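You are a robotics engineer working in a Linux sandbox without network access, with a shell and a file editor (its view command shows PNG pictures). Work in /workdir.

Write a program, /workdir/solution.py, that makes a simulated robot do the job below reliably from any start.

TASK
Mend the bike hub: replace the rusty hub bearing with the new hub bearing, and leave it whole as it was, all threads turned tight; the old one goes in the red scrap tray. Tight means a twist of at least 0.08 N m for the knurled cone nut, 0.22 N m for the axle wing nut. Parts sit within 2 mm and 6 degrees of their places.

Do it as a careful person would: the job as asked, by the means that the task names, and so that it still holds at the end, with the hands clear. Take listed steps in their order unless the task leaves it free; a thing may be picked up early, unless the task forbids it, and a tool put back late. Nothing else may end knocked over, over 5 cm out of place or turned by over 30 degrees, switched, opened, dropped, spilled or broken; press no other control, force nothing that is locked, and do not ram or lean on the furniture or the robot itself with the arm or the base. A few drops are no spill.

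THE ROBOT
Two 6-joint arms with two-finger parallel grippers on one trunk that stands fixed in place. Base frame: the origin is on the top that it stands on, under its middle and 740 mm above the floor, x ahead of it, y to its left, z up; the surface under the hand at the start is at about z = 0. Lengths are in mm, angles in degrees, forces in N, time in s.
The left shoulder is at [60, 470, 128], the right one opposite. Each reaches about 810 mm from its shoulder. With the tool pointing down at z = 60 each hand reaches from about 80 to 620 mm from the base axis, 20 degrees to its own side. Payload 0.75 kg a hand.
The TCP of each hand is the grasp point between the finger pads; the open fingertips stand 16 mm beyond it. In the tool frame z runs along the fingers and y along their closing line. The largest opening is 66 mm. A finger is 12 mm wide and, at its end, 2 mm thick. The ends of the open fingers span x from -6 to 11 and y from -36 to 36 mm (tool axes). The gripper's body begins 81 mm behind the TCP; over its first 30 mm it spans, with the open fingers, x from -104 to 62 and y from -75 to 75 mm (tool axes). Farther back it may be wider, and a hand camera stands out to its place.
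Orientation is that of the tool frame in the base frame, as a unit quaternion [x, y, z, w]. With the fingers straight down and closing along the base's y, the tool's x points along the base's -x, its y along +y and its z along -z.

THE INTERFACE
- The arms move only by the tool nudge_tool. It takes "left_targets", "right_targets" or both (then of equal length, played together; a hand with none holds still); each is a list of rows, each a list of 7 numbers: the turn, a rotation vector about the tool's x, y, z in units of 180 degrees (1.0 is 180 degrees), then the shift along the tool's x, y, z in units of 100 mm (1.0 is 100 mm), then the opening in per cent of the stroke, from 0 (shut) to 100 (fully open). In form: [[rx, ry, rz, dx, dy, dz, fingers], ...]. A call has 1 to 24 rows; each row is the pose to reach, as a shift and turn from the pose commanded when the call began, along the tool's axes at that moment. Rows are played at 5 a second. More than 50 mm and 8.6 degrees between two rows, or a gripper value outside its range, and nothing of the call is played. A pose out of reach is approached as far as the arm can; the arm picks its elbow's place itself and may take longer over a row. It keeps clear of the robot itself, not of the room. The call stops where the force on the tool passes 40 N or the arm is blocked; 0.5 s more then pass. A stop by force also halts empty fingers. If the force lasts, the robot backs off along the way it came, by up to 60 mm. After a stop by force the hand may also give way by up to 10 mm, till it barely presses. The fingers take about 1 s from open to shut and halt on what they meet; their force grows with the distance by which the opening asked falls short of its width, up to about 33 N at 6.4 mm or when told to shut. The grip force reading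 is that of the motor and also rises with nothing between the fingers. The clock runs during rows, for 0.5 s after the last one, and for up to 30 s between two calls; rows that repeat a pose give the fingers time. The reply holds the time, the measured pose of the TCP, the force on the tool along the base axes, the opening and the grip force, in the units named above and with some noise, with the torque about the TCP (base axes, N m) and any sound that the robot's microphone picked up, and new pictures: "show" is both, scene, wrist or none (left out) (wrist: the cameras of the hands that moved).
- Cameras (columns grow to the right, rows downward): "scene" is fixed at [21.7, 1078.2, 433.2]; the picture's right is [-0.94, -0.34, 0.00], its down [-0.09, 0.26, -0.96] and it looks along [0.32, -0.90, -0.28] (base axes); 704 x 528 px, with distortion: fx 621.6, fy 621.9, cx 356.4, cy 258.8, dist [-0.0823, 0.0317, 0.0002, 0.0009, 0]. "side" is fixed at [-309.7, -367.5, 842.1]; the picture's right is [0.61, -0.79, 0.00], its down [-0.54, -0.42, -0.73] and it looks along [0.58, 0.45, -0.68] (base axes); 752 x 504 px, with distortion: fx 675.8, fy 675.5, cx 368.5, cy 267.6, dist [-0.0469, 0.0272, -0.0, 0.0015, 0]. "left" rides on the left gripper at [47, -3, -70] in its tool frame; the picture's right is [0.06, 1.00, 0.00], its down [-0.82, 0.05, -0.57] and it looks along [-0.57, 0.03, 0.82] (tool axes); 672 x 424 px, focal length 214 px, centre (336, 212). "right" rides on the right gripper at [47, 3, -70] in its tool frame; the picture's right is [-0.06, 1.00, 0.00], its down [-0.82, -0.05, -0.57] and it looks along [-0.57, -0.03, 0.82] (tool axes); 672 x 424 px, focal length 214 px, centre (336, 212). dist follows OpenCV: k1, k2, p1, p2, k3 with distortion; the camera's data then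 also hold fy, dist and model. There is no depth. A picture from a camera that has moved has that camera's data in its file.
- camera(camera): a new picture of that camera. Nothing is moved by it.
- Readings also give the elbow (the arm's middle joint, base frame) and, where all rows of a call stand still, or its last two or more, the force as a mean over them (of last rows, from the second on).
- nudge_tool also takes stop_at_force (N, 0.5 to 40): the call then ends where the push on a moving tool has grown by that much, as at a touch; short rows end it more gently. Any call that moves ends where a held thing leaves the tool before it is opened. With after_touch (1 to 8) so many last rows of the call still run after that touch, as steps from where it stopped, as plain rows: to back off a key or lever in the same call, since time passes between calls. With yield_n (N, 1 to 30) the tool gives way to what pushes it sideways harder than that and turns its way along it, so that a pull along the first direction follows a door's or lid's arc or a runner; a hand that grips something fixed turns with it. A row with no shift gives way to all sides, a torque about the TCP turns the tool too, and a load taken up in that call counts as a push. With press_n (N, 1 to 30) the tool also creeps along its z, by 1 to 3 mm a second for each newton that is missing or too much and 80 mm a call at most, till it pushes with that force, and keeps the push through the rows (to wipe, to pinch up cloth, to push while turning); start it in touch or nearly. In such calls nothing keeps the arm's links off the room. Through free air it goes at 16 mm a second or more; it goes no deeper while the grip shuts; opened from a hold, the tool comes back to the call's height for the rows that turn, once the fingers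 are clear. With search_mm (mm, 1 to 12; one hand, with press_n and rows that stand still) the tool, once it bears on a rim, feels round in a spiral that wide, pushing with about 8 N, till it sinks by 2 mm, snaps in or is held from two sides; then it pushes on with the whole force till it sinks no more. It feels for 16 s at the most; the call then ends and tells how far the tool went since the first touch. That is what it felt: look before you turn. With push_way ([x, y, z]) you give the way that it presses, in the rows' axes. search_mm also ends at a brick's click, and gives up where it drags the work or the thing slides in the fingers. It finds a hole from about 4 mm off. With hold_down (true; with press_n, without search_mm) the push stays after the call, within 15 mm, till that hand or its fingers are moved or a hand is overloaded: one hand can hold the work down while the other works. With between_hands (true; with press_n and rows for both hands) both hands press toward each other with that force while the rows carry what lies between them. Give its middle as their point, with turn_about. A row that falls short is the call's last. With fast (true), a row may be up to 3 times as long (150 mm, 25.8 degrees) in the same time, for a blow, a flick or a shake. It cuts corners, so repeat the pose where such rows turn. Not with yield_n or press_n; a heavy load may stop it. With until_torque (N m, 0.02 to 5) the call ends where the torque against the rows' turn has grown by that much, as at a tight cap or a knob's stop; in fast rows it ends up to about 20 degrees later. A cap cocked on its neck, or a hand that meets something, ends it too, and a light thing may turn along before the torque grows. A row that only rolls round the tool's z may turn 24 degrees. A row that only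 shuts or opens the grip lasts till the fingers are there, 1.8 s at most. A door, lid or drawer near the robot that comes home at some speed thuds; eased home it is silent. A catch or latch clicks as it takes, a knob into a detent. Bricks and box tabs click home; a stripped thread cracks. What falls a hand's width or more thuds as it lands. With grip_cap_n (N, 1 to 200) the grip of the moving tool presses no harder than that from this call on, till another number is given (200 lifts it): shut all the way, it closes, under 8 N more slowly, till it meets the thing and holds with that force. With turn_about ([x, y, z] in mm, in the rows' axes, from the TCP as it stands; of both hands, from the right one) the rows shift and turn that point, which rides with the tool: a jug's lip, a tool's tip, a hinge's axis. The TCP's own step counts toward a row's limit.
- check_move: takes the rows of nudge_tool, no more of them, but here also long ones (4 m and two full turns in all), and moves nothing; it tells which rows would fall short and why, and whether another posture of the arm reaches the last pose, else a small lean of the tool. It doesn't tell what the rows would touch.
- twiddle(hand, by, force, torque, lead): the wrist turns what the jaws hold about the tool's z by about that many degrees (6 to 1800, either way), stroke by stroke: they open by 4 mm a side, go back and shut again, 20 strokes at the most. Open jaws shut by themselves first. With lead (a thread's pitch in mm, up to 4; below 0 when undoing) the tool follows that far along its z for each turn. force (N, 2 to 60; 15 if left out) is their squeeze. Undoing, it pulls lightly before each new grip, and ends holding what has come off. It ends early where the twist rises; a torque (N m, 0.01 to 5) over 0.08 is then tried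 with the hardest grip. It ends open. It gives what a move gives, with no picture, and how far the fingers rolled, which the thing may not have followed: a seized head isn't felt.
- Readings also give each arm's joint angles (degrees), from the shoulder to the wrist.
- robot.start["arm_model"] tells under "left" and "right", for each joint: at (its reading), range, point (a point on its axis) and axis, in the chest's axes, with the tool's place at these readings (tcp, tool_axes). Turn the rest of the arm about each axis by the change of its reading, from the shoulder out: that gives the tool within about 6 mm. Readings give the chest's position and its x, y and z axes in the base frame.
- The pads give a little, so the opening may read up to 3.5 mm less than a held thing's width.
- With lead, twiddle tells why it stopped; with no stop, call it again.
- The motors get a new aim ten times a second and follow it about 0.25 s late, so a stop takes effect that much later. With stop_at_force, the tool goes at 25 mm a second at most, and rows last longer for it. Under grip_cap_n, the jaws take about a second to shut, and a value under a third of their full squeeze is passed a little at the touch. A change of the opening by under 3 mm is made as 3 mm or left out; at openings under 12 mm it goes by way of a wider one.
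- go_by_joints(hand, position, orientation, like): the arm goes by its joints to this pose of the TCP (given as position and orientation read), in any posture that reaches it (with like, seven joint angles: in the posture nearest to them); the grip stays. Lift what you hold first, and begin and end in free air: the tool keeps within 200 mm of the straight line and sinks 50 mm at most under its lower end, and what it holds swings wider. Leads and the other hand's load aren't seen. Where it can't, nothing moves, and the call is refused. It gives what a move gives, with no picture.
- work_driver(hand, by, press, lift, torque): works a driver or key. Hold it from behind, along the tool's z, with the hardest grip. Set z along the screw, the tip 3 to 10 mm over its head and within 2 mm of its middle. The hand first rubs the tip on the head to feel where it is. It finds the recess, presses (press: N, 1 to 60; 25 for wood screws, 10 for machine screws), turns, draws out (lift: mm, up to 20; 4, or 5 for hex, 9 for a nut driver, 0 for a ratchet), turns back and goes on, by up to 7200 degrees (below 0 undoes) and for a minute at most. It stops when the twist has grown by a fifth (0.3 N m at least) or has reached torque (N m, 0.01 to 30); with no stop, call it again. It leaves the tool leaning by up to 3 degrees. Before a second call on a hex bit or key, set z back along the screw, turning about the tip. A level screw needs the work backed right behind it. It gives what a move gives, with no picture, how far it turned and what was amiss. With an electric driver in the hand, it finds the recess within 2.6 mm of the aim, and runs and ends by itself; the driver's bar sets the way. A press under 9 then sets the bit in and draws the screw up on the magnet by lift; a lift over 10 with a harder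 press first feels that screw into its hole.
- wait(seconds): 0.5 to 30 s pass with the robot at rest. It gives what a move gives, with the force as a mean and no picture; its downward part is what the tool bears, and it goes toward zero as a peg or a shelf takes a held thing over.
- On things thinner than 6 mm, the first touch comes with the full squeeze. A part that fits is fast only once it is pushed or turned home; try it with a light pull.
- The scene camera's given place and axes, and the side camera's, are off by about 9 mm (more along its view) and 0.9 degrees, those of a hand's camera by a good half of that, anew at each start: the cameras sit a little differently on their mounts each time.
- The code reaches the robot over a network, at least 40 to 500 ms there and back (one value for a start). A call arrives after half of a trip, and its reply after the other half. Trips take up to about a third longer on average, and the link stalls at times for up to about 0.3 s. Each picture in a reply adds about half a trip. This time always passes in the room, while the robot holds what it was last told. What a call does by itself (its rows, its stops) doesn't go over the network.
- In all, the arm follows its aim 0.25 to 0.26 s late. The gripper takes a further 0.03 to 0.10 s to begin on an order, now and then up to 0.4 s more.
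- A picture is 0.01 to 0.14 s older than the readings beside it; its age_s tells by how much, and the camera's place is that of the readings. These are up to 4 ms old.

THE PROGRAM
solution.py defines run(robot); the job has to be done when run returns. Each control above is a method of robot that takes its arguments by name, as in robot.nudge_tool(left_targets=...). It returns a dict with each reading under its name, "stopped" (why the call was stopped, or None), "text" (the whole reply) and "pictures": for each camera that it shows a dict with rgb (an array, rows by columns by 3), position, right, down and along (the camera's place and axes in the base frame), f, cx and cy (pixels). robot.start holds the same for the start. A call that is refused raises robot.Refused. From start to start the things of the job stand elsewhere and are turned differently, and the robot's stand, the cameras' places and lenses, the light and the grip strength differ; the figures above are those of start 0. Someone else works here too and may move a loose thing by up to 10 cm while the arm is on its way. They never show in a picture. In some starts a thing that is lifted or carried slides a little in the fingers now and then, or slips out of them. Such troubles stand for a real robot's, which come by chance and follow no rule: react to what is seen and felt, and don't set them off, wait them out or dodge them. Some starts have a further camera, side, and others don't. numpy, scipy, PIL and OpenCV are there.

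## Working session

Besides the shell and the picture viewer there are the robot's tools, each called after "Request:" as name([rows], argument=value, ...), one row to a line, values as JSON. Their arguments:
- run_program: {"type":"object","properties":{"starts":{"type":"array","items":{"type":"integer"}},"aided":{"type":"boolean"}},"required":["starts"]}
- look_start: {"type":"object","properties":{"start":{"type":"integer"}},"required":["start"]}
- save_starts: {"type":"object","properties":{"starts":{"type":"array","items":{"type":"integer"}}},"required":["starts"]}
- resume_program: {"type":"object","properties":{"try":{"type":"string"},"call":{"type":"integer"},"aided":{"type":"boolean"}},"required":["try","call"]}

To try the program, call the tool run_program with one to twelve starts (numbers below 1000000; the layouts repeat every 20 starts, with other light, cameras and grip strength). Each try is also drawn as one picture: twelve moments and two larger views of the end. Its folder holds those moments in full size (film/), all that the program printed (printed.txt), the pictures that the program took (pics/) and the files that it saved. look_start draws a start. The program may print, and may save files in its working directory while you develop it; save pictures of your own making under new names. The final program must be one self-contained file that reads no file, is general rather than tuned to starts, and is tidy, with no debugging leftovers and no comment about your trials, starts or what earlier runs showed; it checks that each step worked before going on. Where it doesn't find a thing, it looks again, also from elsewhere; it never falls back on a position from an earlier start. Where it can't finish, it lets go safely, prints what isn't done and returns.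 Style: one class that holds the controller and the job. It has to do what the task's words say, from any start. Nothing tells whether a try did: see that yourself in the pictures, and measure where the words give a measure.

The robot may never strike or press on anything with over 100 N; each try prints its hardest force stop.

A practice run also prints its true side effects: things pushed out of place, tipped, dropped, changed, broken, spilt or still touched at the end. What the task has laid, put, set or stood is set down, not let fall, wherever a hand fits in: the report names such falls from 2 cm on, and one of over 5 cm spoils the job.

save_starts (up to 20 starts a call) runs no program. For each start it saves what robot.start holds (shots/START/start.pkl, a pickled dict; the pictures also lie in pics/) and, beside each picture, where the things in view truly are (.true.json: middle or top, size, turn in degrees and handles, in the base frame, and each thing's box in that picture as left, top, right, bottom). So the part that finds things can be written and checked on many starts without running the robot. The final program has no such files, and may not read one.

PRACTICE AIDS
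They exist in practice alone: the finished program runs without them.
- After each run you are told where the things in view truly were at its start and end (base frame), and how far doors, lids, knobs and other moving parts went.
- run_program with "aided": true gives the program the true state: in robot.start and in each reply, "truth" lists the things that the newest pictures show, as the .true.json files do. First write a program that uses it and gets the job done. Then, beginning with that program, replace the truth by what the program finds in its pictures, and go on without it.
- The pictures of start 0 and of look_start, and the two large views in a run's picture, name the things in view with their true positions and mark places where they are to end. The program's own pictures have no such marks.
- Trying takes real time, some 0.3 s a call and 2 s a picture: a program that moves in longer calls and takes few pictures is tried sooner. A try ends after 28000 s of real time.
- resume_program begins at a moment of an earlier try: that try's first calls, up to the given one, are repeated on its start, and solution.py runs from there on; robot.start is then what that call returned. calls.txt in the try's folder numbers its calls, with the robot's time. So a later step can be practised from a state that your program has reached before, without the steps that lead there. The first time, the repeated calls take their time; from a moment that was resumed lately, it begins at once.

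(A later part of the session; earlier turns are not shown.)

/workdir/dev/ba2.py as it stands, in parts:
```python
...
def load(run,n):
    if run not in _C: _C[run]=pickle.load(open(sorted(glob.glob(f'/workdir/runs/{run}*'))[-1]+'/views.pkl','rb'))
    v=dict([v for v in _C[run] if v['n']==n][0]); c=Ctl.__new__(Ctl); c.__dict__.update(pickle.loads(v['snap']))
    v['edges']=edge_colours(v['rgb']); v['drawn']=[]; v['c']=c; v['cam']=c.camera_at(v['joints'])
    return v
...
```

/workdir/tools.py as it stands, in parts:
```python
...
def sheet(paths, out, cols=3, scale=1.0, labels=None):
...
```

```bash
cd /workdir; cat dev/exp.py; cat dev/harness.py; cat solution.py; cat show.py; cat tmp/lay.py; ls runs
```

```text
from ctl import *; from harness import *
def tr(c,*words):
    for t in c.reply.get('truth',[]):
        if any(w in t['name'] for w in words): print('   truth',t['name'],t['centre'],t['size'],t['yaw'],t['tilt'],t.get('foot_top_z'))
def upgrade(c):
    if hasattr(c,'order'): return
    q=c.joints.copy(); T=c.command
    for _ in range(20):
        t=c.chain(q)[0]; m=np.r_[T[:3,3]-t[:3,3],np.degrees(rotvec(T[:3,:3]@t[:3,:3].T))]; q+=np.linalg.solve(c.jacobian(q),m)
    c.order=q; c.slack=SLACK.copy()
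def at(c,xy,z,h,tilt=0): return pose([xy[0],xy[1],z],hand_turn(h,tilt))
def hubxy(c): return c.state[HUB][:2].copy()
def goto(c,xy,z,h,tilt=0,settle=False,pace=30):
    T=at(c,xy,z,h,tilt); c.go(T,pace)
    if settle:
        n=c.robot.n; ok=c.settle(T); print('  settle',ok,c.robot.n-n,c.tool[:3,3]-T[:3,3])
def park(c,xy,z,h,high=250):
    goto(c,c.tool[:2,3],high,heading_of(c.tool)); c.look()
    goto(c,(c.tool[:2,3]+xy)/2,high,(heading_of(c.tool)+h)/2); goto(c,xy,high,h); c.look()
    goto(c,xy,z+15,h,settle=True); c.look()
    goto(c,xy,z-0.5,h,pace=4); print('  force',c.reply['left_wrist_force']); c.look(); c.fingers(66); c.held=None; c.look()
    goto(c,xy,z+45,h); c.look(); 

def lift(c,z,pace=5):
    c.aim=c.joints.copy(); c.go(pose([*hubxy(c),z],hand_turn(heading_of(c.tool))),pace,free=False)
def tour(c,z=200):
    for h,t,b in ((-60,0,0),(-60,25,55),(-130,25,55),(10,25,55)):
        goto(c,hubxy(c)+spin(h)[:2,0]*-b,z,h,t); v=c.look(); print(c.see_hub(v),c.debug)
    goto(c,hubxy(c),z,-60)
def swing(c,T):
    q=c.solve(T,c.aim)
    if q is None:
        for j7 in (-90,0,90):
            q=c.solve(T,[60,10,80,0,60,j7])
            if q is not None: break
    n=int(np.abs(q-c.aim).max()/2.5)+1
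    c.follow([c.aim+(q-c.aim)*(k+1)/n for k in range(n)])
def F(c): return np.array(c.reply['left_wrist_force'])
def part(c): return c.tool@c.grasp
def say(c,w=''):
    P=part(c) if c.held else c.tool
    print(w,'n',c.robot.n,'part-hub',P[:3,3]-[*hubxy(c),0],'axis',P[:2,2]*57.3,'F',F(c),'M',c.reply['left_moment'],'gap',c.gap,c.reply['stopped'])
def pick(c,name,h,tilt,up,fwd,opening=50):
    th=c.things[name]
    def T(dz,back=0):
        return at(c,th['place'][:2]-spin(h)[:2,0]*(fwd+back),th['place'][2]+up+dz,h,tilt)
    c.go(T(25),opening=opening); v=c.look(); print('see',c.see_loose(v,name,5),th)
    c.go(T(4),8); c.settle(T(4)); v=c.look(); print('see',c.see_loose(v,name),th)
    c.settle(T(0),height=.5); v=c.look(); print('see',c.see_loose(v,name),th,c.tool[:3,3],F(c))
    c.fingers(0); c.held=name
    G=inverse(c.tool)@pose(th['place'],spin(th['turn'])); print('grasp',G[:3,3]); G[1,3]=0; c.grasp=G
    v=c.look(); print('held',c.see_held(v),c.grasp[:3,3],c.debug,c.gap)
    c.aim=c.joints.copy(); c.go(T(30),10); v=c.look(); print('held',c.see_held(v),c.grasp[:3,3],c.debug,c.gap)
def over(c,z,h,dxy=(0,0)):
    """tool pose that puts the held part upright on the axle at height z, with the hand's heading h"""
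    G=c.grasp; R=G[:3,:3].T
    R=spin(h-heading_of(pose(turn=R)))@R
    return pose(np.r_[hubxy(c)+dxy,z]-R@G[:3,3],R)
def hover(c,z,h,high=250):
    goto(c,c.tool[:2,3],high,heading_of(c.tool)); swing(c,over(c,high-25,h)); c.go(over(c,z+20,h)); v=c.look(); print(c.see_held(v),c.grasp[:3,3],c.debug); print(c.see_hub(v),c.debug)
    c.go(over(c,z+2,h),8); c.settle(over(c,z+1,h)); v=c.look(); print(c.see_held(v),c.grasp[:3,3],c.debug); print(c.see_hub(v),c.debug)
    c.settle(over(c,z,h)); say(c,'hover')
def leave(c,opening=60,z=230):
    c.stack.append(c.held); c.held=None; c.fingers(opening); c.aim=c.joints.copy(); goto(c,hubxy(c),z,heading_of(c.tool),pace=15); v=c.look(); print('left',c.see_hub(v),c.debug)
def info(c,w=''): print(w,'n',c.robot.n,'j7 %.1f lag %.2f'%(c.joints[5],c.order[5]-c.joints[5]),'tcp',(c.tool[:3,3]-[*hubxy(c),0]).round(1),'F',F(c),'Mz',c.reply['left_moment'][2],'gap',c.gap,c.reply['stopped'] or '',[l for l in c.reply['text'].split('\n') if 'sound' in l.lower() or 'crack' in l or 'hear' in l] or '')
import os, pickle, time, cv2, numpy as np, traceback
np.set_printoptions(precision=2, suppress=True, linewidth=220)
class Spy:
    """Counts and logs the calls."""
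    def __init__(s, robot, n=0): s._r=robot; s.n=n; s.start=robot.start; s.Refused=robot.Refused; s.log=[]; s.f=open('trace.txt','w')
    def __getattr__(s,k):
        fn=getattr(s._r,k)
        def call(**kw):
            r=fn(**kw); s.n+=1
            s.log.append((s.n,k,kw,{a:b for a,b in r.items() if a!='pictures'}))
            if 'left_position' in r:
                extra=[l for l in r['text'].split('\n') if not l.startswith(('t:','left_','right_','chest','left joints','right joints','stops so'))]
                s.f.write(f"{s.n} {k} t={r['t']} {({a:(len(b) if 'targets' in a else b) for a,b in kw.items()})} p={r['left_position']} F={r['left_wrist_force']} M={r['left_moment']} gap={r['left_finger_gap']},{r['left_gripper_force']} q={r['left_joint angles']} {extra}\n"); s.f.flush()
            return r
        return call
def overlay(view,scale=3,box=(196,0,476,300)):
    x0,y0,x1,y1=box
    im=cv2.resize(np.ascontiguousarray(view['rgb'][y0:y1,x0:x1,::-1]),None,fx=scale,fy=scale,interpolation=cv2.INTER_CUBIC)
    for px,m in view['drawn']:
        for p,g in zip(px,m): cv2.circle(im,tuple(np.round(((p-[x0,y0]+.5)*scale-.5)*4).astype(int).tolist()),4,(0,255,255) if g else (255,0,255),-1,cv2.LINE_AA,2)
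    return im
def mixin(Base):
    class Dev(Base):
        def __init__(s,robot):
            s.views=[]
            if os.path.exists('/workdir/resume.txt') and robot.start['t']>0:
                d=pickle.load(open(open('/workdir/resume.txt').read().strip(),'rb')); n=d.pop('_n'); s.__dict__.update(d); s.robot=Spy(robot,n); s.resumed=True; print('resumed at',n,robot.start['t'],s.reply['t'])
            else:
                s.resumed=False; Base.__init__(s,Spy(robot))
        def look(s,*a,**k):
            v=Base.look(s,*a,**k); v['n']=s.robot.n; v['snap']=s.snapshot(); s.views.append(v); return v
        def snapshot(s):
            d={k:v for k,v in s.__dict__.items() if k not in ('robot','views','resumed')}; d['reply']={k:v for k,v in s.reply.items() if k not in('pictures',)}; d['_n']=s.robot.n
            return pickle.dumps(d)
        def mark(s,name):
            open(f'mark_{s.robot.n}.pkl','wb').write(s.snapshot()); print('MARK',name,s.robot.n,'t',s.reply['t'])
        def dump(s):
            pickle.dump([{k:v for k,v in w.items() if k in ('rgb','f','centre','joints','gap','drawn','n','snap')} for w in s.views],open('views.pkl','wb'))
            pickle.dump(s.robot.log,open('log.pkl','wb'))
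    return Dev
import sys; sys.path.insert(0,'/workdir/dev')
from exp import *
def run(robot):
    c=mixin(Ctl)(robot); upgrade(c)
    try:
        c.held=None; c.stack.append('wing')
        c.fingers(66); c.roll(180); z=163.2+18.5
        for k in range(16):
            c.aim=c.joints.copy(); c.settle(at(c,hubxy(c),z,heading_of(c.tool)),within=1,tries=3)
            if k>=9: c.mark('stroke %d'%k)
            c.fingers(0); info(c,'shut')
            ok=c.roll(-180,-.62,until_torque=.12); info(c,k); z-=.62
            if not ok: break
            c.fingers(66); c.roll(180)
        c.look(); tr(c,'wing'); c.mark('seat')
        for k in range(40):
            c.roll(-2); info(c)
            if k%4==3: c.look(); tr(c,'wing')
            if abs(c.reply['left_moment'][2])>.9: break
        c.look(); tr(c,'wing'); c.mark('tight')
        for k in range(20):
            c.roll(2.5); info(c)
        c.look(); tr(c,'wing')
    finally: c.dump()
import sys,pickle,glob; sys.path.insert(0,'/workdir/dev')
from harness import *; from tools import sheet
run=sorted(glob.glob(f'runs/{sys.argv[1]}*'))[-1]; V=pickle.load(open(run+'/views.pkl','rb'))
print([v['n'] for v in V])
ns=[int(a) for a in sys.argv[2].split(',')] if len(sys.argv)>2 and sys.argv[2]!='all' else [v['n'] for v in V]
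sc=float(sys.argv[3]) if len(sys.argv)>3 else 2
box=tuple(int(a) for a in sys.argv[4].split(',')) if len(sys.argv)>4 else (216,20,456,280)
V=[v for v in V if v['n'] in ns]
if len(sys.argv)>5:
    for v in V: v['drawn']=[]
sheet([overlay(v,sc,box) for v in V],'tmp/a.png',max(1,min(len(V),int(1950/((box[2]-box[0])*sc)))),labels=[v['n'] for v in V])
import json,glob,numpy as np,cv2
def truth(s):
    T={}
    for f in glob.glob(f'/workdir/shots/{s}/pics/*.true.json'):
        d=json.load(open(f)); d=d if isinstance(d,list) else d.get('things',d)
        for t in d: T.setdefault(t['name'],t)
    return T
if __name__=='__main__':
    S=np.full((4*480,5*400,3),255,np.uint8)
    for s in range(20):
        T=truth(s); ox,oy=(s%5)*400,(s//5)*480
        P=lambda x,y:(int(ox+(x+130)*.45),int(oy+(680-y)*.45))
        def box(t,col):
            a=np.radians(t['yaw']); R=np.array([[np.cos(a),-np.sin(a)],[np.sin(a),np.cos(a)]])
            q=np.array([[1,1],[-1,1],[-1,-1],[1,-1]])*np.array(t['size'][:2])/2@R.T+t['centre'][:2]
            cv2.polylines(S,[np.array([P(*p) for p in q])],True,col,1); return q
        h=np.array([t for k,t in T.items() if 'wing' in k or 'sprocket' in k][0]['centre'][:2])
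        box(dict(yaw=0,size=[70,110],centre=list(h)),(255,0,0)); cv2.circle(S,P(*h),int(130*.45),(200,200,200),1)
        cv2.circle(S,P(0,0),22,(0,0,0),1); cv2.circle(S,P(60,470),45,(0,0,0),1)
        if 'red scrap tray' in T: box(T['red scrap tray'],(0,0,255))
        if 'new hub bearing' in T: cv2.circle(S,P(*T['new hub bearing']['centre'][:2]),7,(255,100,0),-1)
        if 'bike hub leaflet' in T:
            t=T['bike hub leaflet']; q=box(t,(0,150,0)); cv2.line(S,P(*q[2]),P(*q[3]),(0,150,0),3)
            out=[]
            for z in (0,100,140,200,231,265):
                a=q[2]+(q[1]-q[2])*z/265; b=q[3]+(q[0]-q[3])*z/265
                out.append(round(min(np.linalg.norm(a+(b-a)*u-h) for u in np.linspace(0,1,100))))
            print(s,h,t['yaw'],out)
        cv2.putText(S,str(s),(ox+5,oy+20),0,.7,(0,0,0),2); cv2.rectangle(S,(ox,oy),(ox+399,oy+479),(150,150,150))
    cv2.imwrite('/workdir/tmp/a.png',S)
002_start0
003_start0
004_start0
005_start0
006_start0
007_start0
008_start0
009_start0
010_start0
011_start0
012_start0
013_start0
014_start0
015_start0
016_start0
017_start0
018_start0
019_start0
020_start0
021_start0
022_start0
023_start0
024_start0
025_start0
026_start0
```

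```bash
cd /workdir; cat tools.py; cat dev/vis.py | head -110; ls shots/0 shots/0/pics; cat shots/0/pics/*left*.true.json | head -60; cat runs/026_start0/printed.txt | head -120
```

```text
import cv2, numpy as np
def sheet(paths, out, cols=3, scale=1.0, labels=None):
    ims=[cv2.imread(p) if isinstance(p,str) else p for p in paths]
    ims=[cv2.resize(i,None,fx=scale,fy=scale,interpolation=cv2.INTER_CUBIC if scale>1 else cv2.INTER_AREA) for i in ims]
    h=max(i.shape[0] for i in ims); w=max(i.shape[1] for i in ims)
    rows=(len(ims)+cols-1)//cols
    S=np.zeros((rows*h,cols*w,3),np.uint8)
    for k,i in enumerate(ims):
        r,c=divmod(k,cols); S[r*h:r*h+i.shape[0],c*w:c*w+i.shape[1]]=i
        if labels: cv2.putText(S,str(labels[k]),(c*w+4,r*h+16),0,0.5,(0,255,255),1,cv2.LINE_AA)
    cv2.imwrite(out,S)
def crop(p,box,scale,out=None):
    i=cv2.imread(p) if isinstance(p,str) else p
    i=i[max(0,box[1]):box[3],max(0,box[0]):box[2]]
    i=cv2.resize(i,None,fx=scale,fy=scale,interpolation=cv2.INTER_CUBIC)
    if out: cv2.imwrite(out,i)
    return i
def grid(rgb,box,s,step=20,gamma=1.0):
    im=crop(np.ascontiguousarray(rgb[:,:,::-1]),box,s)
    im=(255*(im/255.)**gamma).astype(np.uint8)
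    for x in range((box[0]//step+1)*step,box[2],step): cv2.putText(im,str(x),(int((x-box[0]+.5)*s)-12,12),0,0.4,(0,255,255),1); cv2.line(im,(int((x-box[0]+.5)*s),14),(int((x-box[0]+.5)*s),22),(0,255,255))
    for y in range((box[1]//step+1)*step,box[3],step): cv2.putText(im,str(y),(0,int((y-box[1]+.5)*s)-2),0,0.4,(0,255,255),1); cv2.line(im,(0,int((y-box[1]+.5)*s)),(22,int((y-box[1]+.5)*s)),(0,255,255))
    return im
import numpy as np, cv2
from arm import rot, rotvec
from scipy.optimize import least_squares
def pose(R=np.eye(3),p=(0,0,0)):
    T=np.eye(4); T[:3,:3]=R; T[:3,3]=p; return T
def inv(T): return pose(T[:3,:3].T,-T[:3,:3].T@T[:3,3])
def app(T,P): return np.asarray(P,float)@T[:3,:3].T+T[:3,3]
def campose(p): 
    R=np.array([p['right'],p['down'],p['along']]).T; u,s,vt=np.linalg.svd(R); return pose(u@vt,p['position'])
def ring(r,n=48,ph=0,c=(0,0)):
    a=np.arange(n)*2*np.pi/n+ph; return np.c_[c[0]+r*np.cos(a),c[1]+r*np.sin(a)]
def rect(a,b,c=(0,0)): return np.array([[a,b],[-a,b],[-a,-b],[a,-b]],float)+c
def teeth(n,r0,r1,w0,w1,ph):
    P=[]
    for k in range(n):
        a=ph+2*np.pi*k/n
        for r,w in ((r0,-w0),(r1,-w1),(r1,w1),(r0,w0)): P.append([r*np.cos(a+w*2*np.pi/n),r*np.sin(a+w*2*np.pi/n)])
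    return np.array(P)
class Solid:
    def __init__(s,outline,z0,z1,use='',top=None,hole=0,sub=1):
        s.lo=outline; s.hi=outline if top is None else top; s.z0=z0; s.z1=z1; s.use=use; s.hole=hole; s.sub=sub
        s.c=outline.mean(0); s.tab=[]
        for o in (s.lo,s.hi):
            d=s.dense(o,max(1,256//len(o)))[0]-s.c; s.tab.append((np.arctan2(d[:,1],d[:,0]),np.hypot(*d.T)))
    @staticmethod
    def dense(o,n):
        e=np.roll(o,-1,0)-o; t=np.arange(n)/n
        return (o[:,None]+e[:,None]*t[None,:,None]).reshape(-1,2),np.repeat(e,n,0)
    def edges(s,eye):
        P=[];T=[];K=[]
        for k,o,z in (('t',s.hi,s.z1),('b',s.lo,s.z0),('h',ring(s.hole,24) if s.hole else None,s.z1)):
            if k in s.use:
                n=s.sub if k!='h' else 1
                p,t=s.dense(o,n); p=p+t/n/2
                if len(o)==48 or k=='h': p=s.c+(p-s.c)/np.cos(np.pi/len(o))
                P.append(np.c_[p,np.full(len(p),z)]); T.append(np.c_[t,np.zeros(len(p))])
                k_=(s.tab[1][1].max()-s.tab[0][1].max())/(s.z1-s.z0)
                facing=((eye[:2]-p)*np.c_[t[:,1],-t[:,0]]).sum(1)/np.linalg.norm(t,axis=1)-k_*(eye[2]-z)>0
                K.append(facing if k=='b' else ~facing if (k=='t' and 'o' in s.use) else np.ones(len(p),bool))
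        if 's' in s.use:
            r0,r1=s.tab[0][1].max(),s.tab[1][1].max(); k=(r1-r0)/(s.z1-s.z0); d=eye[:2]-s.c
            a=np.arctan2(d[1],d[0]); b=np.arccos(np.clip((r0+k*(eye[2]-s.z0))/np.hypot(*d),-1,1))
            t=(np.arange(s.sub*4)+.5)/(s.sub*4)
            for u in (a+b,a-b):
                e=np.array([np.cos(u),np.sin(u),0]); A=np.r_[s.c,s.z0]+r0*e; B=np.r_[s.c,s.z1]+r1*e
                P.append(A+(B-A)*t[:,None]); T.append(np.tile(B-A,(len(t),1))); K.append(np.ones(len(t),bool))
        return P,T,K
    def hides(s,P,eye,grow=-0.35):
        z=np.linspace(s.z0+.05,s.z1-.05,int((s.z1-s.z0)/2)+2)
        t=(z[None]-P[:,2:3])/(eye[2]-P[:,2:3]+1e-9)
        Q=P[:,None,:2]+t[...,None]*(eye[:2]-P[:,None,:2])-s.c
        a=np.arctan2(Q[...,1],Q[...,0]); r=np.hypot(Q[...,0],Q[...,1]); w=(z-s.z0)/(s.z1-s.z0)
        R=np.interp(a,*s.tab[0],period=2*np.pi)*(1-w)+np.interp(a,*s.tab[1],period=2*np.pi)*w
        return ((t>0)&(t<1)&(r<R+grow)&((r>s.hole-grow)|(s.hole==0))).any(1)
def edges(solids,eye):
    P=[];T=[];I=[];K=[]
    for i,s in enumerate(solids):
        p,t,k=s.edges(eye); P+=p;T+=t;K+=k; I+=[np.full(len(x),i) for x in p]
    T=np.vstack(T); return np.vstack(P),T/np.linalg.norm(T,axis=1)[:,None],np.concatenate(I),np.concatenate(K)
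def proj(Q,f=214.,c=(335.5,211.5)): return Q[...,:2]/Q[...,2:]*f+c
def features(rgb):
    l=np.log(rgb.astype(np.float32)+12); m=l.mean(2,keepdims=True)
    return cv2.GaussianBlur((l-m)*2.0+m*0.6,(0,0),0.6)
def profiles(F,uv,n,S,step=0.5):
    s=np.arange(-S,S+.01,step); t=np.c_[-n[:,1],n[:,0]]; acc=0
    ss=np.r_[s[0]-step,s,s[-1]+step]
    for o in (-0.8,0,0.8):
        X=(uv[:,None]+n[:,None]*ss[None,:,None]+o*t[:,None]).astype(np.float32)
        acc=acc+cv2.remap(F,X[...,0],X[...,1],cv2.INTER_CUBIC,borderMode=cv2.BORDER_REPLICATE)/3
    return s,np.linalg.norm(acc[:,2:]-acc[:,:-2],axis=2)/(2*step)
def sample(solids,T,mask=None):
    """T: object in camera frame"""
    eye=inv(T)[:3,3]; P,D,I,ok=edges(solids,eye)
    for s in solids: ok&=~s.hides(P,eye)
    Q=app(T,P); uv=proj(Q); t=proj(app(T,P+D*.1))-uv; L=np.linalg.norm(t,axis=1); n=np.c_[t[:,1],-t[:,0]]/L[:,None]
    ok&=(Q[:,2]>10)&(uv[:,0]>4)&(uv[:,0]<667)&(uv[:,1]>4)&(uv[:,1]<419)
    if mask is not None: ok[ok]&=~mask[uv[ok,1].astype(int),uv[ok,0].astype(int)]
    return P,uv,n,ok,I
def fit(F,solids,T,sig_t,sig_r,pivot,mask=None,ranges=(10,5,3,2)):
    T0=T.copy(); x=np.zeros(6); pv=np.array(pivot,float); prior=1/np.r_[[sig_t]*3,[np.radians(sig_r)]*3]**2
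    def mk(x): return T0@pose(rot(x[3:]),x[:3]+pv-rot(x[3:])@pv)
    for S in ranges:
        T=mk(x); P,uv,n,ok,I=sample(solids,T,mask); P,uv,n=P[ok],uv[ok],n[ok]
        Jm=np.stack([((proj(app(mk(x+np.eye(6)[k]*1e-4),P))-uv)*n).sum(1)/1e-4 for k in range(6)],1)
        s,g=profiles(F,uv,n,S); g=g**2/(g**2+0.15**2)*g/(g.max(1,keepdims=True)+1e-6)
        d=np.zeros(6)
        for sg in np.geomspace(S*.6,max(S*.2,.6),8):
            w=g**2*np.exp(-.5*((s[None]-(Jm@d)[:,None])/sg)**2); tot=w.sum(1)+1e-9; m=(w*s).sum(1)/tot; c=tot/(tot+0.5)/(sg*1.5)**2
            H=Jm.T@(Jm*c[:,None])+np.diag(prior); d=np.linalg.solve(H,Jm.T@(c*m)-prior*x)
        x=x+d
    T=mk(x); P,uv,n,ok,I=sample(solids,T,mask)
    s,g=profiles(F,uv,n,2,0.25); k=np.clip(g.argmax(1),1,len(s)-2); r=np.arange(len(k)); a,b,c=g[r,k-1],g[r,k],g[r,k+1]
    off=s[k]+np.clip(0.25*.5*(a-c)/(a-2*b+c-1e-9),-.25,.25)
    good=ok&(np.abs(off)<1.5)&(b>0.06)
    return T,dict(uv=uv,n=n,ok=ok,good=good,off=off,I=I,cov=np.linalg.inv(H),x=x,strength=b)
def draw(rgb,infos,scale=5,pad=15,box=None):
    if isinstance(infos,dict): infos=[infos]
    u=np.vstack([i['uv'][i['ok']] for i in infos]); x0,y0=np.maximum(u.min(0)-pad,0).astype(int); x1,y1=(u.max(0)+pad).astype(int)
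    if box: x0,y0,x1,y1=box
    im=cv2.resize(np.ascontiguousarray(rgb[y0:y1,x0:x1,::-1]),None,fx=scale,fy=scale,interpolation=cv2.INTER_CUBIC)
    for i in infos:
        for p,g in zip(i['uv'][i['ok']],i.get('good',i['ok'])[i['ok']]):
            cv2.circle(im,tuple(np.round(((p-[x0,y0]+.5)*scale-.5)*4).astype(int)),5,(0,255,255) if g else (255,0,255),-1,cv2.LINE_AA,2)
    return im
shots/0:
pics
start.pkl

shots/0/pics:
000_left.json
000_left.png
000_left.true.json
000_right.json
000_right.png
000_right.true.json
000_scene.json
000_scene.png
000_scene.true.json
000_side.json
000_side.png
000_side.true.json
{"time_s": 0.0, "things": [{"name": "new hub bearing", "centre": [209.0, 139.0, 5.0], "size": [29.0, 29.0, 9.0], "yaw": 115.0, "tilt": 0, "foot_top_z": [0.0, 9.0], "box": [283, 6, 306, 36]}, {"name": "flanged hub shell", "centre": [260.0, 100.0, 93.0], "size": [54.0, 54.0, 72.0], "yaw": -90.0, "tilt": 0, "foot_top_z": [57.0, 129.0], "box": [269, 41, 283, 88]}, {"name": "three-lug sprocket", "centre": [260.0, 100.0, 123.0], "size": [69.0, 69.0, 12.0], "yaw": -90.0, "tilt": 0, "foot_top_z": [117.0, 129.0], "box": [211, 19, 282, 103]}, {"name": "axle spacer", "centre": [260.0, 100.0, 150.0], "size": [21.0, 21.0, 12.0], "yaw": -90.0, "tilt": 0, "foot_top_z": [144.0, 156.0], "box": [222, 48, 251, 79]}, {"name": "knurled cone nut", "centre": [260.0, 100.0, 137.0], "size": [39.0, 39.0, 15.0], "yaw": -90.0, "tilt": 0, "foot_top_z": [129.0, 144.0], "box": [222, 38, 265, 88]}, {"name": "axle wing nut", "centre": [260.0, 100.0, 166.0], "size": [46.0, 17.0, 19.0], "yaw": -90.0, "tilt": 0, "foot_top_z": [156.0, 175.0], "box": [198, 51, 259, 77]}, {"name": "scrap", "top": [255.0, -190.0, 4.0], "size": [134.0, 104.0], "yaw": -90.0}, {"name": "red scrap tray", "centre": [255.0, -190.0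, 13.0], "size": [140.0, 110.0, 25.0], "yaw": -90.0, "tilt": 0, "foot_top_z": [0.0, 25.0], "box": [0, 0, 125, 99]}, {"name": "bike hub leaflet", "centre": [572.0, 400.0, 133.0], "size": [420.0, 193.0, 265.0], "yaw": -104.0, "tilt": 0, "foot_top_z": [0.0, 265.0], "box": [319, 174, 567, 379]}]}resumed at 849 1264.1 1264.1
shut n 853 j7 17.6 lag -0.71 tcp [ -0.4   0.3 181.7] F [ 0.2  2.  -0.4] Mz 0.0 gap 15.2  
0 n 854 j7 -162.0 lag -1.11 tcp [ -0.1   0.1 181.2] F [-5.8 10.2 -3.9] Mz 0.06 gap 15.2  
shut n 857 j7 17.3 lag -0.41 tcp [  0.8  -0.3 182. ] F [ 1.6 -0.5  0. ] Mz -0.01 gap 15.0  
1 n 858 j7 -162.2 lag -0.91 tcp [ -0.7   0.8 181.5] F [-3.   3.7  1.6] Mz 0.03 gap 15.0  
shut n 862 j7 16.9 lag -0.58 tcp [  0.1   0.  181.3] F [-0.3  0.5  0.2] Mz -0.01 gap 14.8  
2 n 863 j7 -162.6 lag -1.08 tcp [ -0.4   0.2 180.8] F [-1.   0.5  2. ] Mz 0.01 gap 14.8  
shut n 866 j7 16.8 lag -0.48 tcp [ -0.5   0.4 180.3] F [-2.2  4.2  0.6] Mz -0.03 gap 15.2  
3 n 867 j7 -162.7 lag -0.98 tcp [  0.   -0.1 179.7] F [-1.8  4.9  0.2] Mz 0.03 gap 15.0  
shut n 870 j7 16.7 lag -0.38 tcp [ -0.1   0.2 179.1] F [ 1.1 -1.7  2. ] Mz -0.02 gap 15.2  
4 n 871 j7 -162.7 lag -0.98 tcp [ -0.1   0.  178.6] F [-2.6  5.8  0.3] Mz 0.04 gap 15.2  
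shut n 874 j7 16.8 lag -0.48 tcp [  0.2   0.  177.9] F [ 2.3 -4.9  1.8] Mz 0.03 gap 15.4  
5 n 875 j7 -162.7 lag -0.99 tcp [ -0.1   0.4 177.3] F [-1.2  0.9  0. ] Mz 0.03 gap 15.2  
shut n 878 j7 16.5 lag -0.19 tcp [  0.6  -0.3 178.1] F [ 1.4 -2.5  2.6] Mz -0.02 gap 15.2  
6 n 879 j7 -162.7 lag -0.99 tcp [ -0.8   0.8 177.7] F [-4.6  5.8  1.5] Mz 0.03 gap 15.2  
shut n 883 j7 16.1 lag -0.40 tcp [ -0.8   0.7 176.3] F [ 0.6 -1.9  1.9] Mz 0.0 gap 15.4  
7 n 884 j7 -163.2 lag -1.10 tcp [  0.5  -0.6 175.9] F [ 1.2 -0.5  0.8] Mz 0.04 gap 15.4  
shut n 890 j7 15.3 lag -0.29 tcp [  0.1   0.3 178.6] F [-1.5  2.7  0.4] Mz -0.03 gap 14.6  
8 n 891 j7 -164.0 lag -0.99 tcp [  0.2  -0.  178.3] F [0.1 0.6 0.3] Mz 0.04 gap 14.6  
MARK stroke 9 896 t 1353.3
shut n 897 j7 14.9 lag -0.07 tcp [  0.2  -0.2 174.8] F [ 2.1 -6.4  4.9] Mz 0.01 gap 15.6  
9 n 898 j7 -164.0 lag -1.17 tcp [ -0.4  -0.  174.5] F [ 0.7 -2.1  2.3] Mz 0.05 gap 15.4  
MARK stroke 10 903 t 1364.1
shut n 904 j7 14.6 lag -0.25 tcp [  0.    0.2 176.7] F [-3.7  6.   0.6] Mz 0.02 gap 14.8  
10 n 905 j7 -66.0 lag 0.00 tcp [  1.2   1.2 176.5] F [ 0.   2.1 -0.1] Mz -0.11 gap 14.6 stopped in row 5 (left hand): the torque grew by the amount asked; the commanded pose is now the measured one 
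   truth axle wing nut [260.0, 100.0, 166.0] [46.0, 17.0, 19.0] -128.0 0 [156.0, 175.0]
MARK seat 906 t 1368.3
 n 907 j7 -66.2 lag -1.80 tcp [  1.2   1.1 176.5] F [ 3.1 -5.7  5.8] Mz 0.13 gap 14.6  
 n 908 j7 -68.1 lag -1.90 tcp [  1.    1.  176.6] F [ 1.7 -4.2  5.3] Mz 0.2 gap 14.6  
 n 909 j7 -69.3 lag -2.70 tcp [  1.    1.  176.6] F [-2.7  3.6 -0.2] Mz 0.25 gap 14.6  
 n 910 j7 -71.2 lag -2.80 tcp [  1.    1.  176.7] F [ 0.  -0.4  2.7] Mz 0.29 gap 14.6  
   truth axle wing nut [260.0, 100.0, 166.0] [46.0, 17.0, 19.0] -128.0 0 [156.0, 175.0]
 n 912 j7 -73.0 lag -3.00 tcp [  1.2   1.1 176.7] F [ 1.7 -3.2  4.6] Mz 0.33 gap 14.8  
 n 913 j7 -75.4 lag -2.60 tcp [  1.5   1.3 176.8] F [ 2.6 -5.6  7.9] Mz 0.28 gap 14.8  
 n 914 j7 -77.1 lag -2.90 tcp [  1.6   1.4 176.8] F [-3.   5.4  0.4] Mz 0.29 gap 15.0  
 n 915 j7 -79.3 lag -2.70 tcp [  1.7   1.4 177.1] F [ 3.8 -5.7  7. ] Mz 0.26 gap 15.2  
   truth axle wing nut [260.0, 100.0, 166.0] [46.0, 17.0, 19.0] -129.0 0 [156.0, 175.0]
 n 917 j7 -81.7 lag -2.30 tcp [  2.    1.5 177.1] F [-4.4  8.3 -0.3] Mz 0.21 gap 15.2  
 n 918 j7 -83.9 lag -2.10 tcp [  2.2   1.5 177. ] F [-1.8  6.  -0.1] Mz 0.19 gap 15.2  
 n 919 j7 -86.2 lag -1.80 tcp [  4.    2.8 177.3] F [-2.1  6.7  1.2] Mz 0.21 gap 14.0  
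 n 920 j7 -86.8 lag -3.20 tcp [  4.    2.8 177.3] F [-1.7  4.5  1. ] Mz 0.41 gap 13.6  
   truth axle wing nut [260.0, 100.0, 166.0] [46.0, 17.0, 19.0] -129.0 0 [156.0, 175.0]
 n 922 j7 -88.6 lag -3.40 tcp [  4.1   2.6 177.4] F [ 2.6 -4.3  4.3] Mz 0.42 gap 13.6  
 n 923 j7 -90.4 lag -3.60 tcp [  4.3   2.6 177.4] F [-3.2  6.1 -1.5] Mz 0.5 gap 13.6  
 n 924 j7 -92.2 lag -3.80 tcp [  4.3   2.4 177.3] F [ 1.  -2.1  0.7] Mz 0.47 gap 13.6  
 n 925 j7 -94.1 lag -3.90 tcp [  4.4   2.3 177.3] F [ 1.1 -2.  -0.2] Mz 0.48 gap 13.6  
   truth axle wing nut [260.0, 100.0, 166.0] [46.0, 17.0, 19.0] -136.0 0 [156.0, 175.0]
 n 927 j7 -96.2 lag -3.80 tcp [  4.4   2.2 177.3] F [ 0.1 -3.4  3. ] Mz 0.53 gap 13.6  
 n 928 j7 -97.9 lag -4.10 tcp [  4.6   1.9 177.2] F [-0.5 -1.7  0.2] Mz 0.53 gap 13.6  
 n 929 j7 -99.9 lag -4.10 tcp [  4.5   1.7 177.2] F [ 2.1 -3.8  2.4] Mz 0.51 gap 13.6  
 n 930 j7 -102.0 lag -4.00 tcp [  4.6   1.6 177.2] F [ 2.7 -7.3  4.8] Mz 0.57 gap 13.6  
   truth axle wing nut [260.0, 100.0, 166.0] [46.0, 17.0, 19.0] -144.0 0 [156.0, 175.0]
 n 932 j7 -103.8 lag -4.20 tcp [  4.6   1.5 177.2] F [ 4.5 -8.3  4.1] Mz 0.57 gap 13.6  
 n 933 j7 -105.5 lag -4.50 tcp [  4.6   1.3 177.3] F [ 4.7 -7.4  3.4] Mz 0.6 gap 13.6  
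 n 934 j7 -107.7 lag -4.30 tcp [  4.7   1.2 177.3] F [ 4.5 -6.6  2. ] Mz 0.6 gap 13.6  
 n 935 j7 -109.0 lag -5.00 tcp [  4.7   1.1 177.3] F [ 6.1 -8.5  4. ] Mz 0.59 gap 13.6  
   truth axle wing nut [260.0, 100.0, 166.0] [46.0, 17.0, 19.0] -151.0 0 [156.0, 175.0]
 n 937 j7 -110.9 lag -5.10 tcp [  4.7   1.  177.2] F [-0.1  2.7  0.2] Mz 0.67 gap 13.6  
 n 938 j7 -113.3 lag -4.70 tcp [  4.7   0.8 177.3] F [ 3.8 -6.7  2.1] Mz 0.66 gap 13.6  
 n 939 j7 -115.0 lag -5.00 tcp [  4.5   0.7 177.4] F [-1.   1.9 -0.2] Mz 0.68 gap 13.6  
 n 940 j7 -116.9 lag -5.10 tcp [  4.6   0.6 177.4] F [-0.3  0.5  0.4] Mz 0.67 gap 13.6  
   truth axle wing nut [260.0, 100.0, 166.0] [46.0, 17.0, 19.0] -158.0 0 [156.0, 175.0]
 n 942 j7 -118.8 lag -5.20 tcp [  4.5   0.5 177.4] F [-1.9  2.1 -0.2] Mz 0.74 gap 13.6  
 n 943 j7 -120.4 lag -5.60 tcp [  4.6   0.3 177.3] F [-1.4  1.4  0.4] Mz 0.77 gap 13.6  
 n 944 j7 -122.4 lag -5.60 tcp [  4.6   0.2 177.3] F [-1.5  2.9 -0.5] Mz 0.74 gap 13.6  
 n 945 j7 -124.5 lag -5.50 tcp [  4.8  -0.1 177.2] F [-2.6  2.2  0.4] Mz 0.76 gap 13.6  
   truth axle wing nut [260.0, 100.0, 166.0] [46.0, 17.0, 19.0] -165.0 0 [156.0, 175.0]
 n 947 j7 -126.1 lag -5.90 tcp [  4.8  -0.2 177.2] F [-1.8  2.5  0.5] Mz 0.79 gap 13.8  
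 n 948 j7 -128.1 lag -5.90 tcp [  4.7  -0.4 177.2] F [ 2.1 -3.6  0.8] Mz 0.77 gap 13.8  
 n 949 j7 -129.9 lag -6.10 tcp [  4.7  -0.4 177.2] F [ 2.  -3.9 -0.2] Mz 0.81 gap 13.8  
 n 950 j7 -131.9 lag -6.10 tcp [  4.7  -0.6 177.2] F [ 2.  -3.6  0. ] Mz 0.82 gap 14.0  
   truth axle wing nut [260.0, 100.0, 166.0] [46.0, 17.0, 19.0] -172.0 0 [156.0, 175.0]
 n 952 j7 -134.1 lag -5.90 tcp [  4.4  -0.5 177.2] F [ 2.2 -5.   0.9] Mz 0.82 gap 14.0  
 n 953 j7 -136.1 lag -5.90 tcp [  4.4  -0.7 177.2] F [ 3.3 -8.7  0.8] Mz 0.86 gap 14.0  
 n 954 j7 -138.0 lag -6.00 tcp [  4.4  -0.7 177.2] F [ 1.5 -2.3 -0.5] Mz 0.84 gap 14.2  
 n 955 j7 -139.9 lag -6.10 tcp [  4.3  -0.8 177.2] F [ 0.5 -2.2  0.1] Mz 0.84 gap 14.4  
   truth axle wing nut [260.0, 100.0, 166.0] [46.0, 17.0, 19.0] -179.0 0 [156.0, 175.0]
   truth axle wing nut [260.0, 100.0, 166.0] [46.0, 17.0, 19.0] -179.0 0 [156.0, 175.0]
MARK tight 957 t 1416.3
 n 958 j7 -140.5 lag -3.00 tcp [  4.3  -1.  177.2] F [ 2.6 -3.2  0. ] Mz 0.38 gap 14.4  
 n 959 j7 -139.0 lag -2.00 tcp [  4.3  -1.1 177.3] F [ 3.7 -4.1 -0.3] Mz 0.27 gap 14.0  
 n 960 j7 -137.2 lag -1.30 tcp [  4.4  -1.3 177.3] F [ 5.6 -7.7  0.3] Mz 0.12 gap 13.6  
 n 961 j7 -135.3 lag -0.70 tcp [  4.7  -1.1 177.3] F [ 1.5 -0.8 -0.2] Mz 0.04 gap 13.2  
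 n 962 j7 -132.9 lag -0.60 tcp [  5.2  -1.3 177.5] F [ 2.1 -0.7 -0.3] Mz -0.02 gap 12.8  
 n 963 j7 -130.6 lag -0.40 tcp [  5.7  -1.4 177.9] F [ 2.8 -0.6  0.5] Mz -0.08 gap 12.4  
 n 964 j7 -128.4 lag -0.10 tcp [  6.1  -1.4 178.2] F [ 3.9 -1.6 -0.5] Mz -0.13 gap 12.0  
 n 965 j7 -123.4 lag -2.60 tcp [ 11.    0.6 178.7] F [ 4.1 -4.2 -0.6] Mz 0.32 gap 4.0  
 n 966 j7 -121.2 lag -2.30 tcp [ 10.9   0.5 178.7] F [ 8.1 -7.7  1.4] Mz 0.27 gap 3.6  
 n 967 j7 -119.4 lag -1.60 tcp [ 10.8   0.2 178.7] F [ 5.9 -6.3  0.7] Mz 0.1 gap 3.2  
 n 968 j7 -118.1 lag -0.40 tcp [ 10.8   0.2 178.7] F [ 6.6 -5.9  0.8] Mz -0.01 gap 3.2  
 n 969 j7 -116.8 lag 0.80 tcp [ 10.7   0.2 178.7] F [ 7.  -3.7 -1.1] Mz -0.29 gap 3.2  
 n 970 j7 -114.4 lag 0.90 tcp [ 10.7   0.5 178.7] F [ 6.9 -5.7 -0.1] Mz -0.3 gap 3.2  
 n 971 j7 -112.2 lag 1.20 tcp [ 10.7   0.9 178.7] F [ 4.   1.7 -3.7] Mz -0.28 gap 3.2  
 n 972 j7 -109.3 lag 0.80 tcp [ 10.5   1.5 178.6] F [ 4.   1.3 -4.1] Mz -0.28 gap 3.2  
 n 973 j7 -107.4 lag 1.40 tcp [ 10.5   1.8 178.6] F [ 8.6 -7.9  5.6] Mz -0.35 gap 3.2  
 n 974 j7 -104.9 lag 1.40 tcp [ 10.5   2.2 178.6] F [ 9.3 -8.3  7.5] Mz -0.31 gap 3.4  
 n 975 j7 -101.9 lag 0.90 tcp [ 10.1   2.7 178.7] F [ 11.7 -13.4   9.2] Mz -0.26 gap 3.4  
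 n 976 j7 -99.8 lag 1.30 tcp [ 10.    3.1 178.7] F [ 9.2 -7.8  7.7] Mz -0.28 gap 3.2  
 n 977 j7 -97.0 lag 1.00 tcp [  9.9   3.6 178.6] F [ 7.2 -3.5  6.9] Mz -0.29 gap 3.2  
   truth axle wing nut [260.0, 100.0, 166.0] [46.0, 17.0, 19.0] -159.0 0 [156.0, 175.0]
```

```bash
cd /workdir; python3 -c "
import pickle,cv2,numpy as np
from tools import sheet
ims=[]
for s in range(20):
    d=pickle.load(open(f'shots/{s}/start.pkl','rb'))
    print(s,list(d['pictures'].keys()),d['left_position'],d['right_position'],d['left_joint angles'])
    ims.append(cv2.resize(d['pictures']['left']['rgb'][:,:,::-1],None,fx=.7,fy=.7,interpolation=cv2.INTER_AREA))
sheet(ims,'tmp/a.png',4,labels=list(range(20)))
"
```

```text
0 ['scene', 'right', 'left', 'side'] [305.0, 179.1, 324.8] [276.2, -83.9, 324.5] [49.9, 8.6, 0.0, 60.1, 0.1, 112.1, 49.6]
1 ['scene', 'right', 'left', 'side'] [298.6, 354.4, 326.3] [300.9, -469.5, 325.4] [25.7, -14.6, 0.0, 86.6, 0.2, 108.6, 25.7]
2 ['scene', 'right', 'left', 'side'] [300.6, 470.1, 324.9] [317.6, -485.8, 326.0] [0.1, -19.1, 0.0, 90.9, -0.2, 108.9, 0.1]
3 ['scene', 'right', 'left', 'side'] [303.5, 180.8, 324.8] [300.6, -470.2, 324.8] [49.8, 8.1, 0.0, 60.8, 0.2, 112.0, 49.6]
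4 ['scene', 'right', 'left', 'side'] [300.0, 186.8, 325.8] [300.5, -469.9, 325.4] [49.6, 6.5, 0.0, 62.8, 0.2, 111.4, 49.4]
5 ['scene', 'right', 'left', 'side'] [321.3, 355.9, 326.0] [300.7, -469.8, 325.1] [23.6, -10.8, 0.0, 83.0, -0.1, 108.6, 23.5]
6 ['scene', 'right', 'left', 'side'] [269.3, 104.3, 324.4] [255.9, -134.4, 324.6] [60.2, 19.3, 0.0, 44.4, 0.0, 117.2, 59.9]
7 ['scene', 'right', 'left', 'side'] [273.5, 225.5, 354.5] [300.7, -470.0, 325.0] [48.9, -0.9, 0.0, 66.1, 0.0, 115.6, 48.8]
8 ['scene', 'right', 'left', 'side'] [280.1, 216.4, 325.2] [300.9, -470.0, 325.4] [49.0, -1.0, 0.0, 72.4, 0.0, 109.4, 48.9]
9 ['scene', 'right', 'left', 'side'] [282.1, 213.6, 325.1] [300.5, -470.4, 325.1] [49.1, -0.3, 0.0, 71.5, 0.0, 109.6, 48.9]
10 ['scene', 'right', 'left', 'side'] [272.7, 225.5, 325.6] [300.6, -469.9, 324.7] [49.0, -3.4, 0.0, 75.1, 0.0, 109.1, 48.8]
11 ['scene', 'right', 'left', 'side'] [355.7, 404.9, 325.9] [300.8, -470.2, 325.0] [12.4, -7.5, 0.0, 79.5, 0.0, 108.7, 12.4]
12 ['scene', 'right', 'left', 'side'] [280.7, 215.9, 350.1] [300.6, -470.2, 325.2] [49.0, 1.2, 0.0, 64.6, 0.0, 115.0, 48.9]
13 ['scene', 'right', 'left', 'side'] [272.7, 226.5, 325.5] [300.6, -470.2, 325.0] [48.9, -3.4, 0.0, 75.1, -0.1, 109.1, 48.8]
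14 ['scene', 'right', 'left', 'side'] [283.3, 212.5, 325.5] [300.6, -470.2, 325.3] [49.1, 0.0, 0.0, 71.1, 0.0, 109.7, 48.9]
15 ['scene', 'right', 'left', 'side'] [267.2, 110.1, 325.0] [267.0, -110.0, 324.6] [60.1, 17.5, 0.0, 47.1, 0.0, 116.2, 59.8]
16 ['scene', 'right', 'left', 'side'] [303.4, 343.0, 346.3] [300.6, -470.1, 324.8] [27.6, -11.4, 0.0, 79.5, 0.0, 112.8, 27.4]
17 ['scene', 'right', 'left', 'side'] [303.1, 289.0, 325.6] [300.9, -469.9, 325.1] [36.8, -7.5, 0.0, 79.6, -0.1, 108.6, 36.5]
18 ['scene', 'right', 'left', 'side'] [273.4, 94.6, 324.7] [258.2, -129.1, 325.1] [60.4, 22.6, 0.0, 39.0, 0.0, 119.2, 60.1]
19 ['scene', 'right', 'left', 'side'] [281.8, 214.5, 325.4] [277.9, -78.2, 324.2] [49.1, -0.5, 0.0, 71.7, -0.1, 109.6, 48.9]
```

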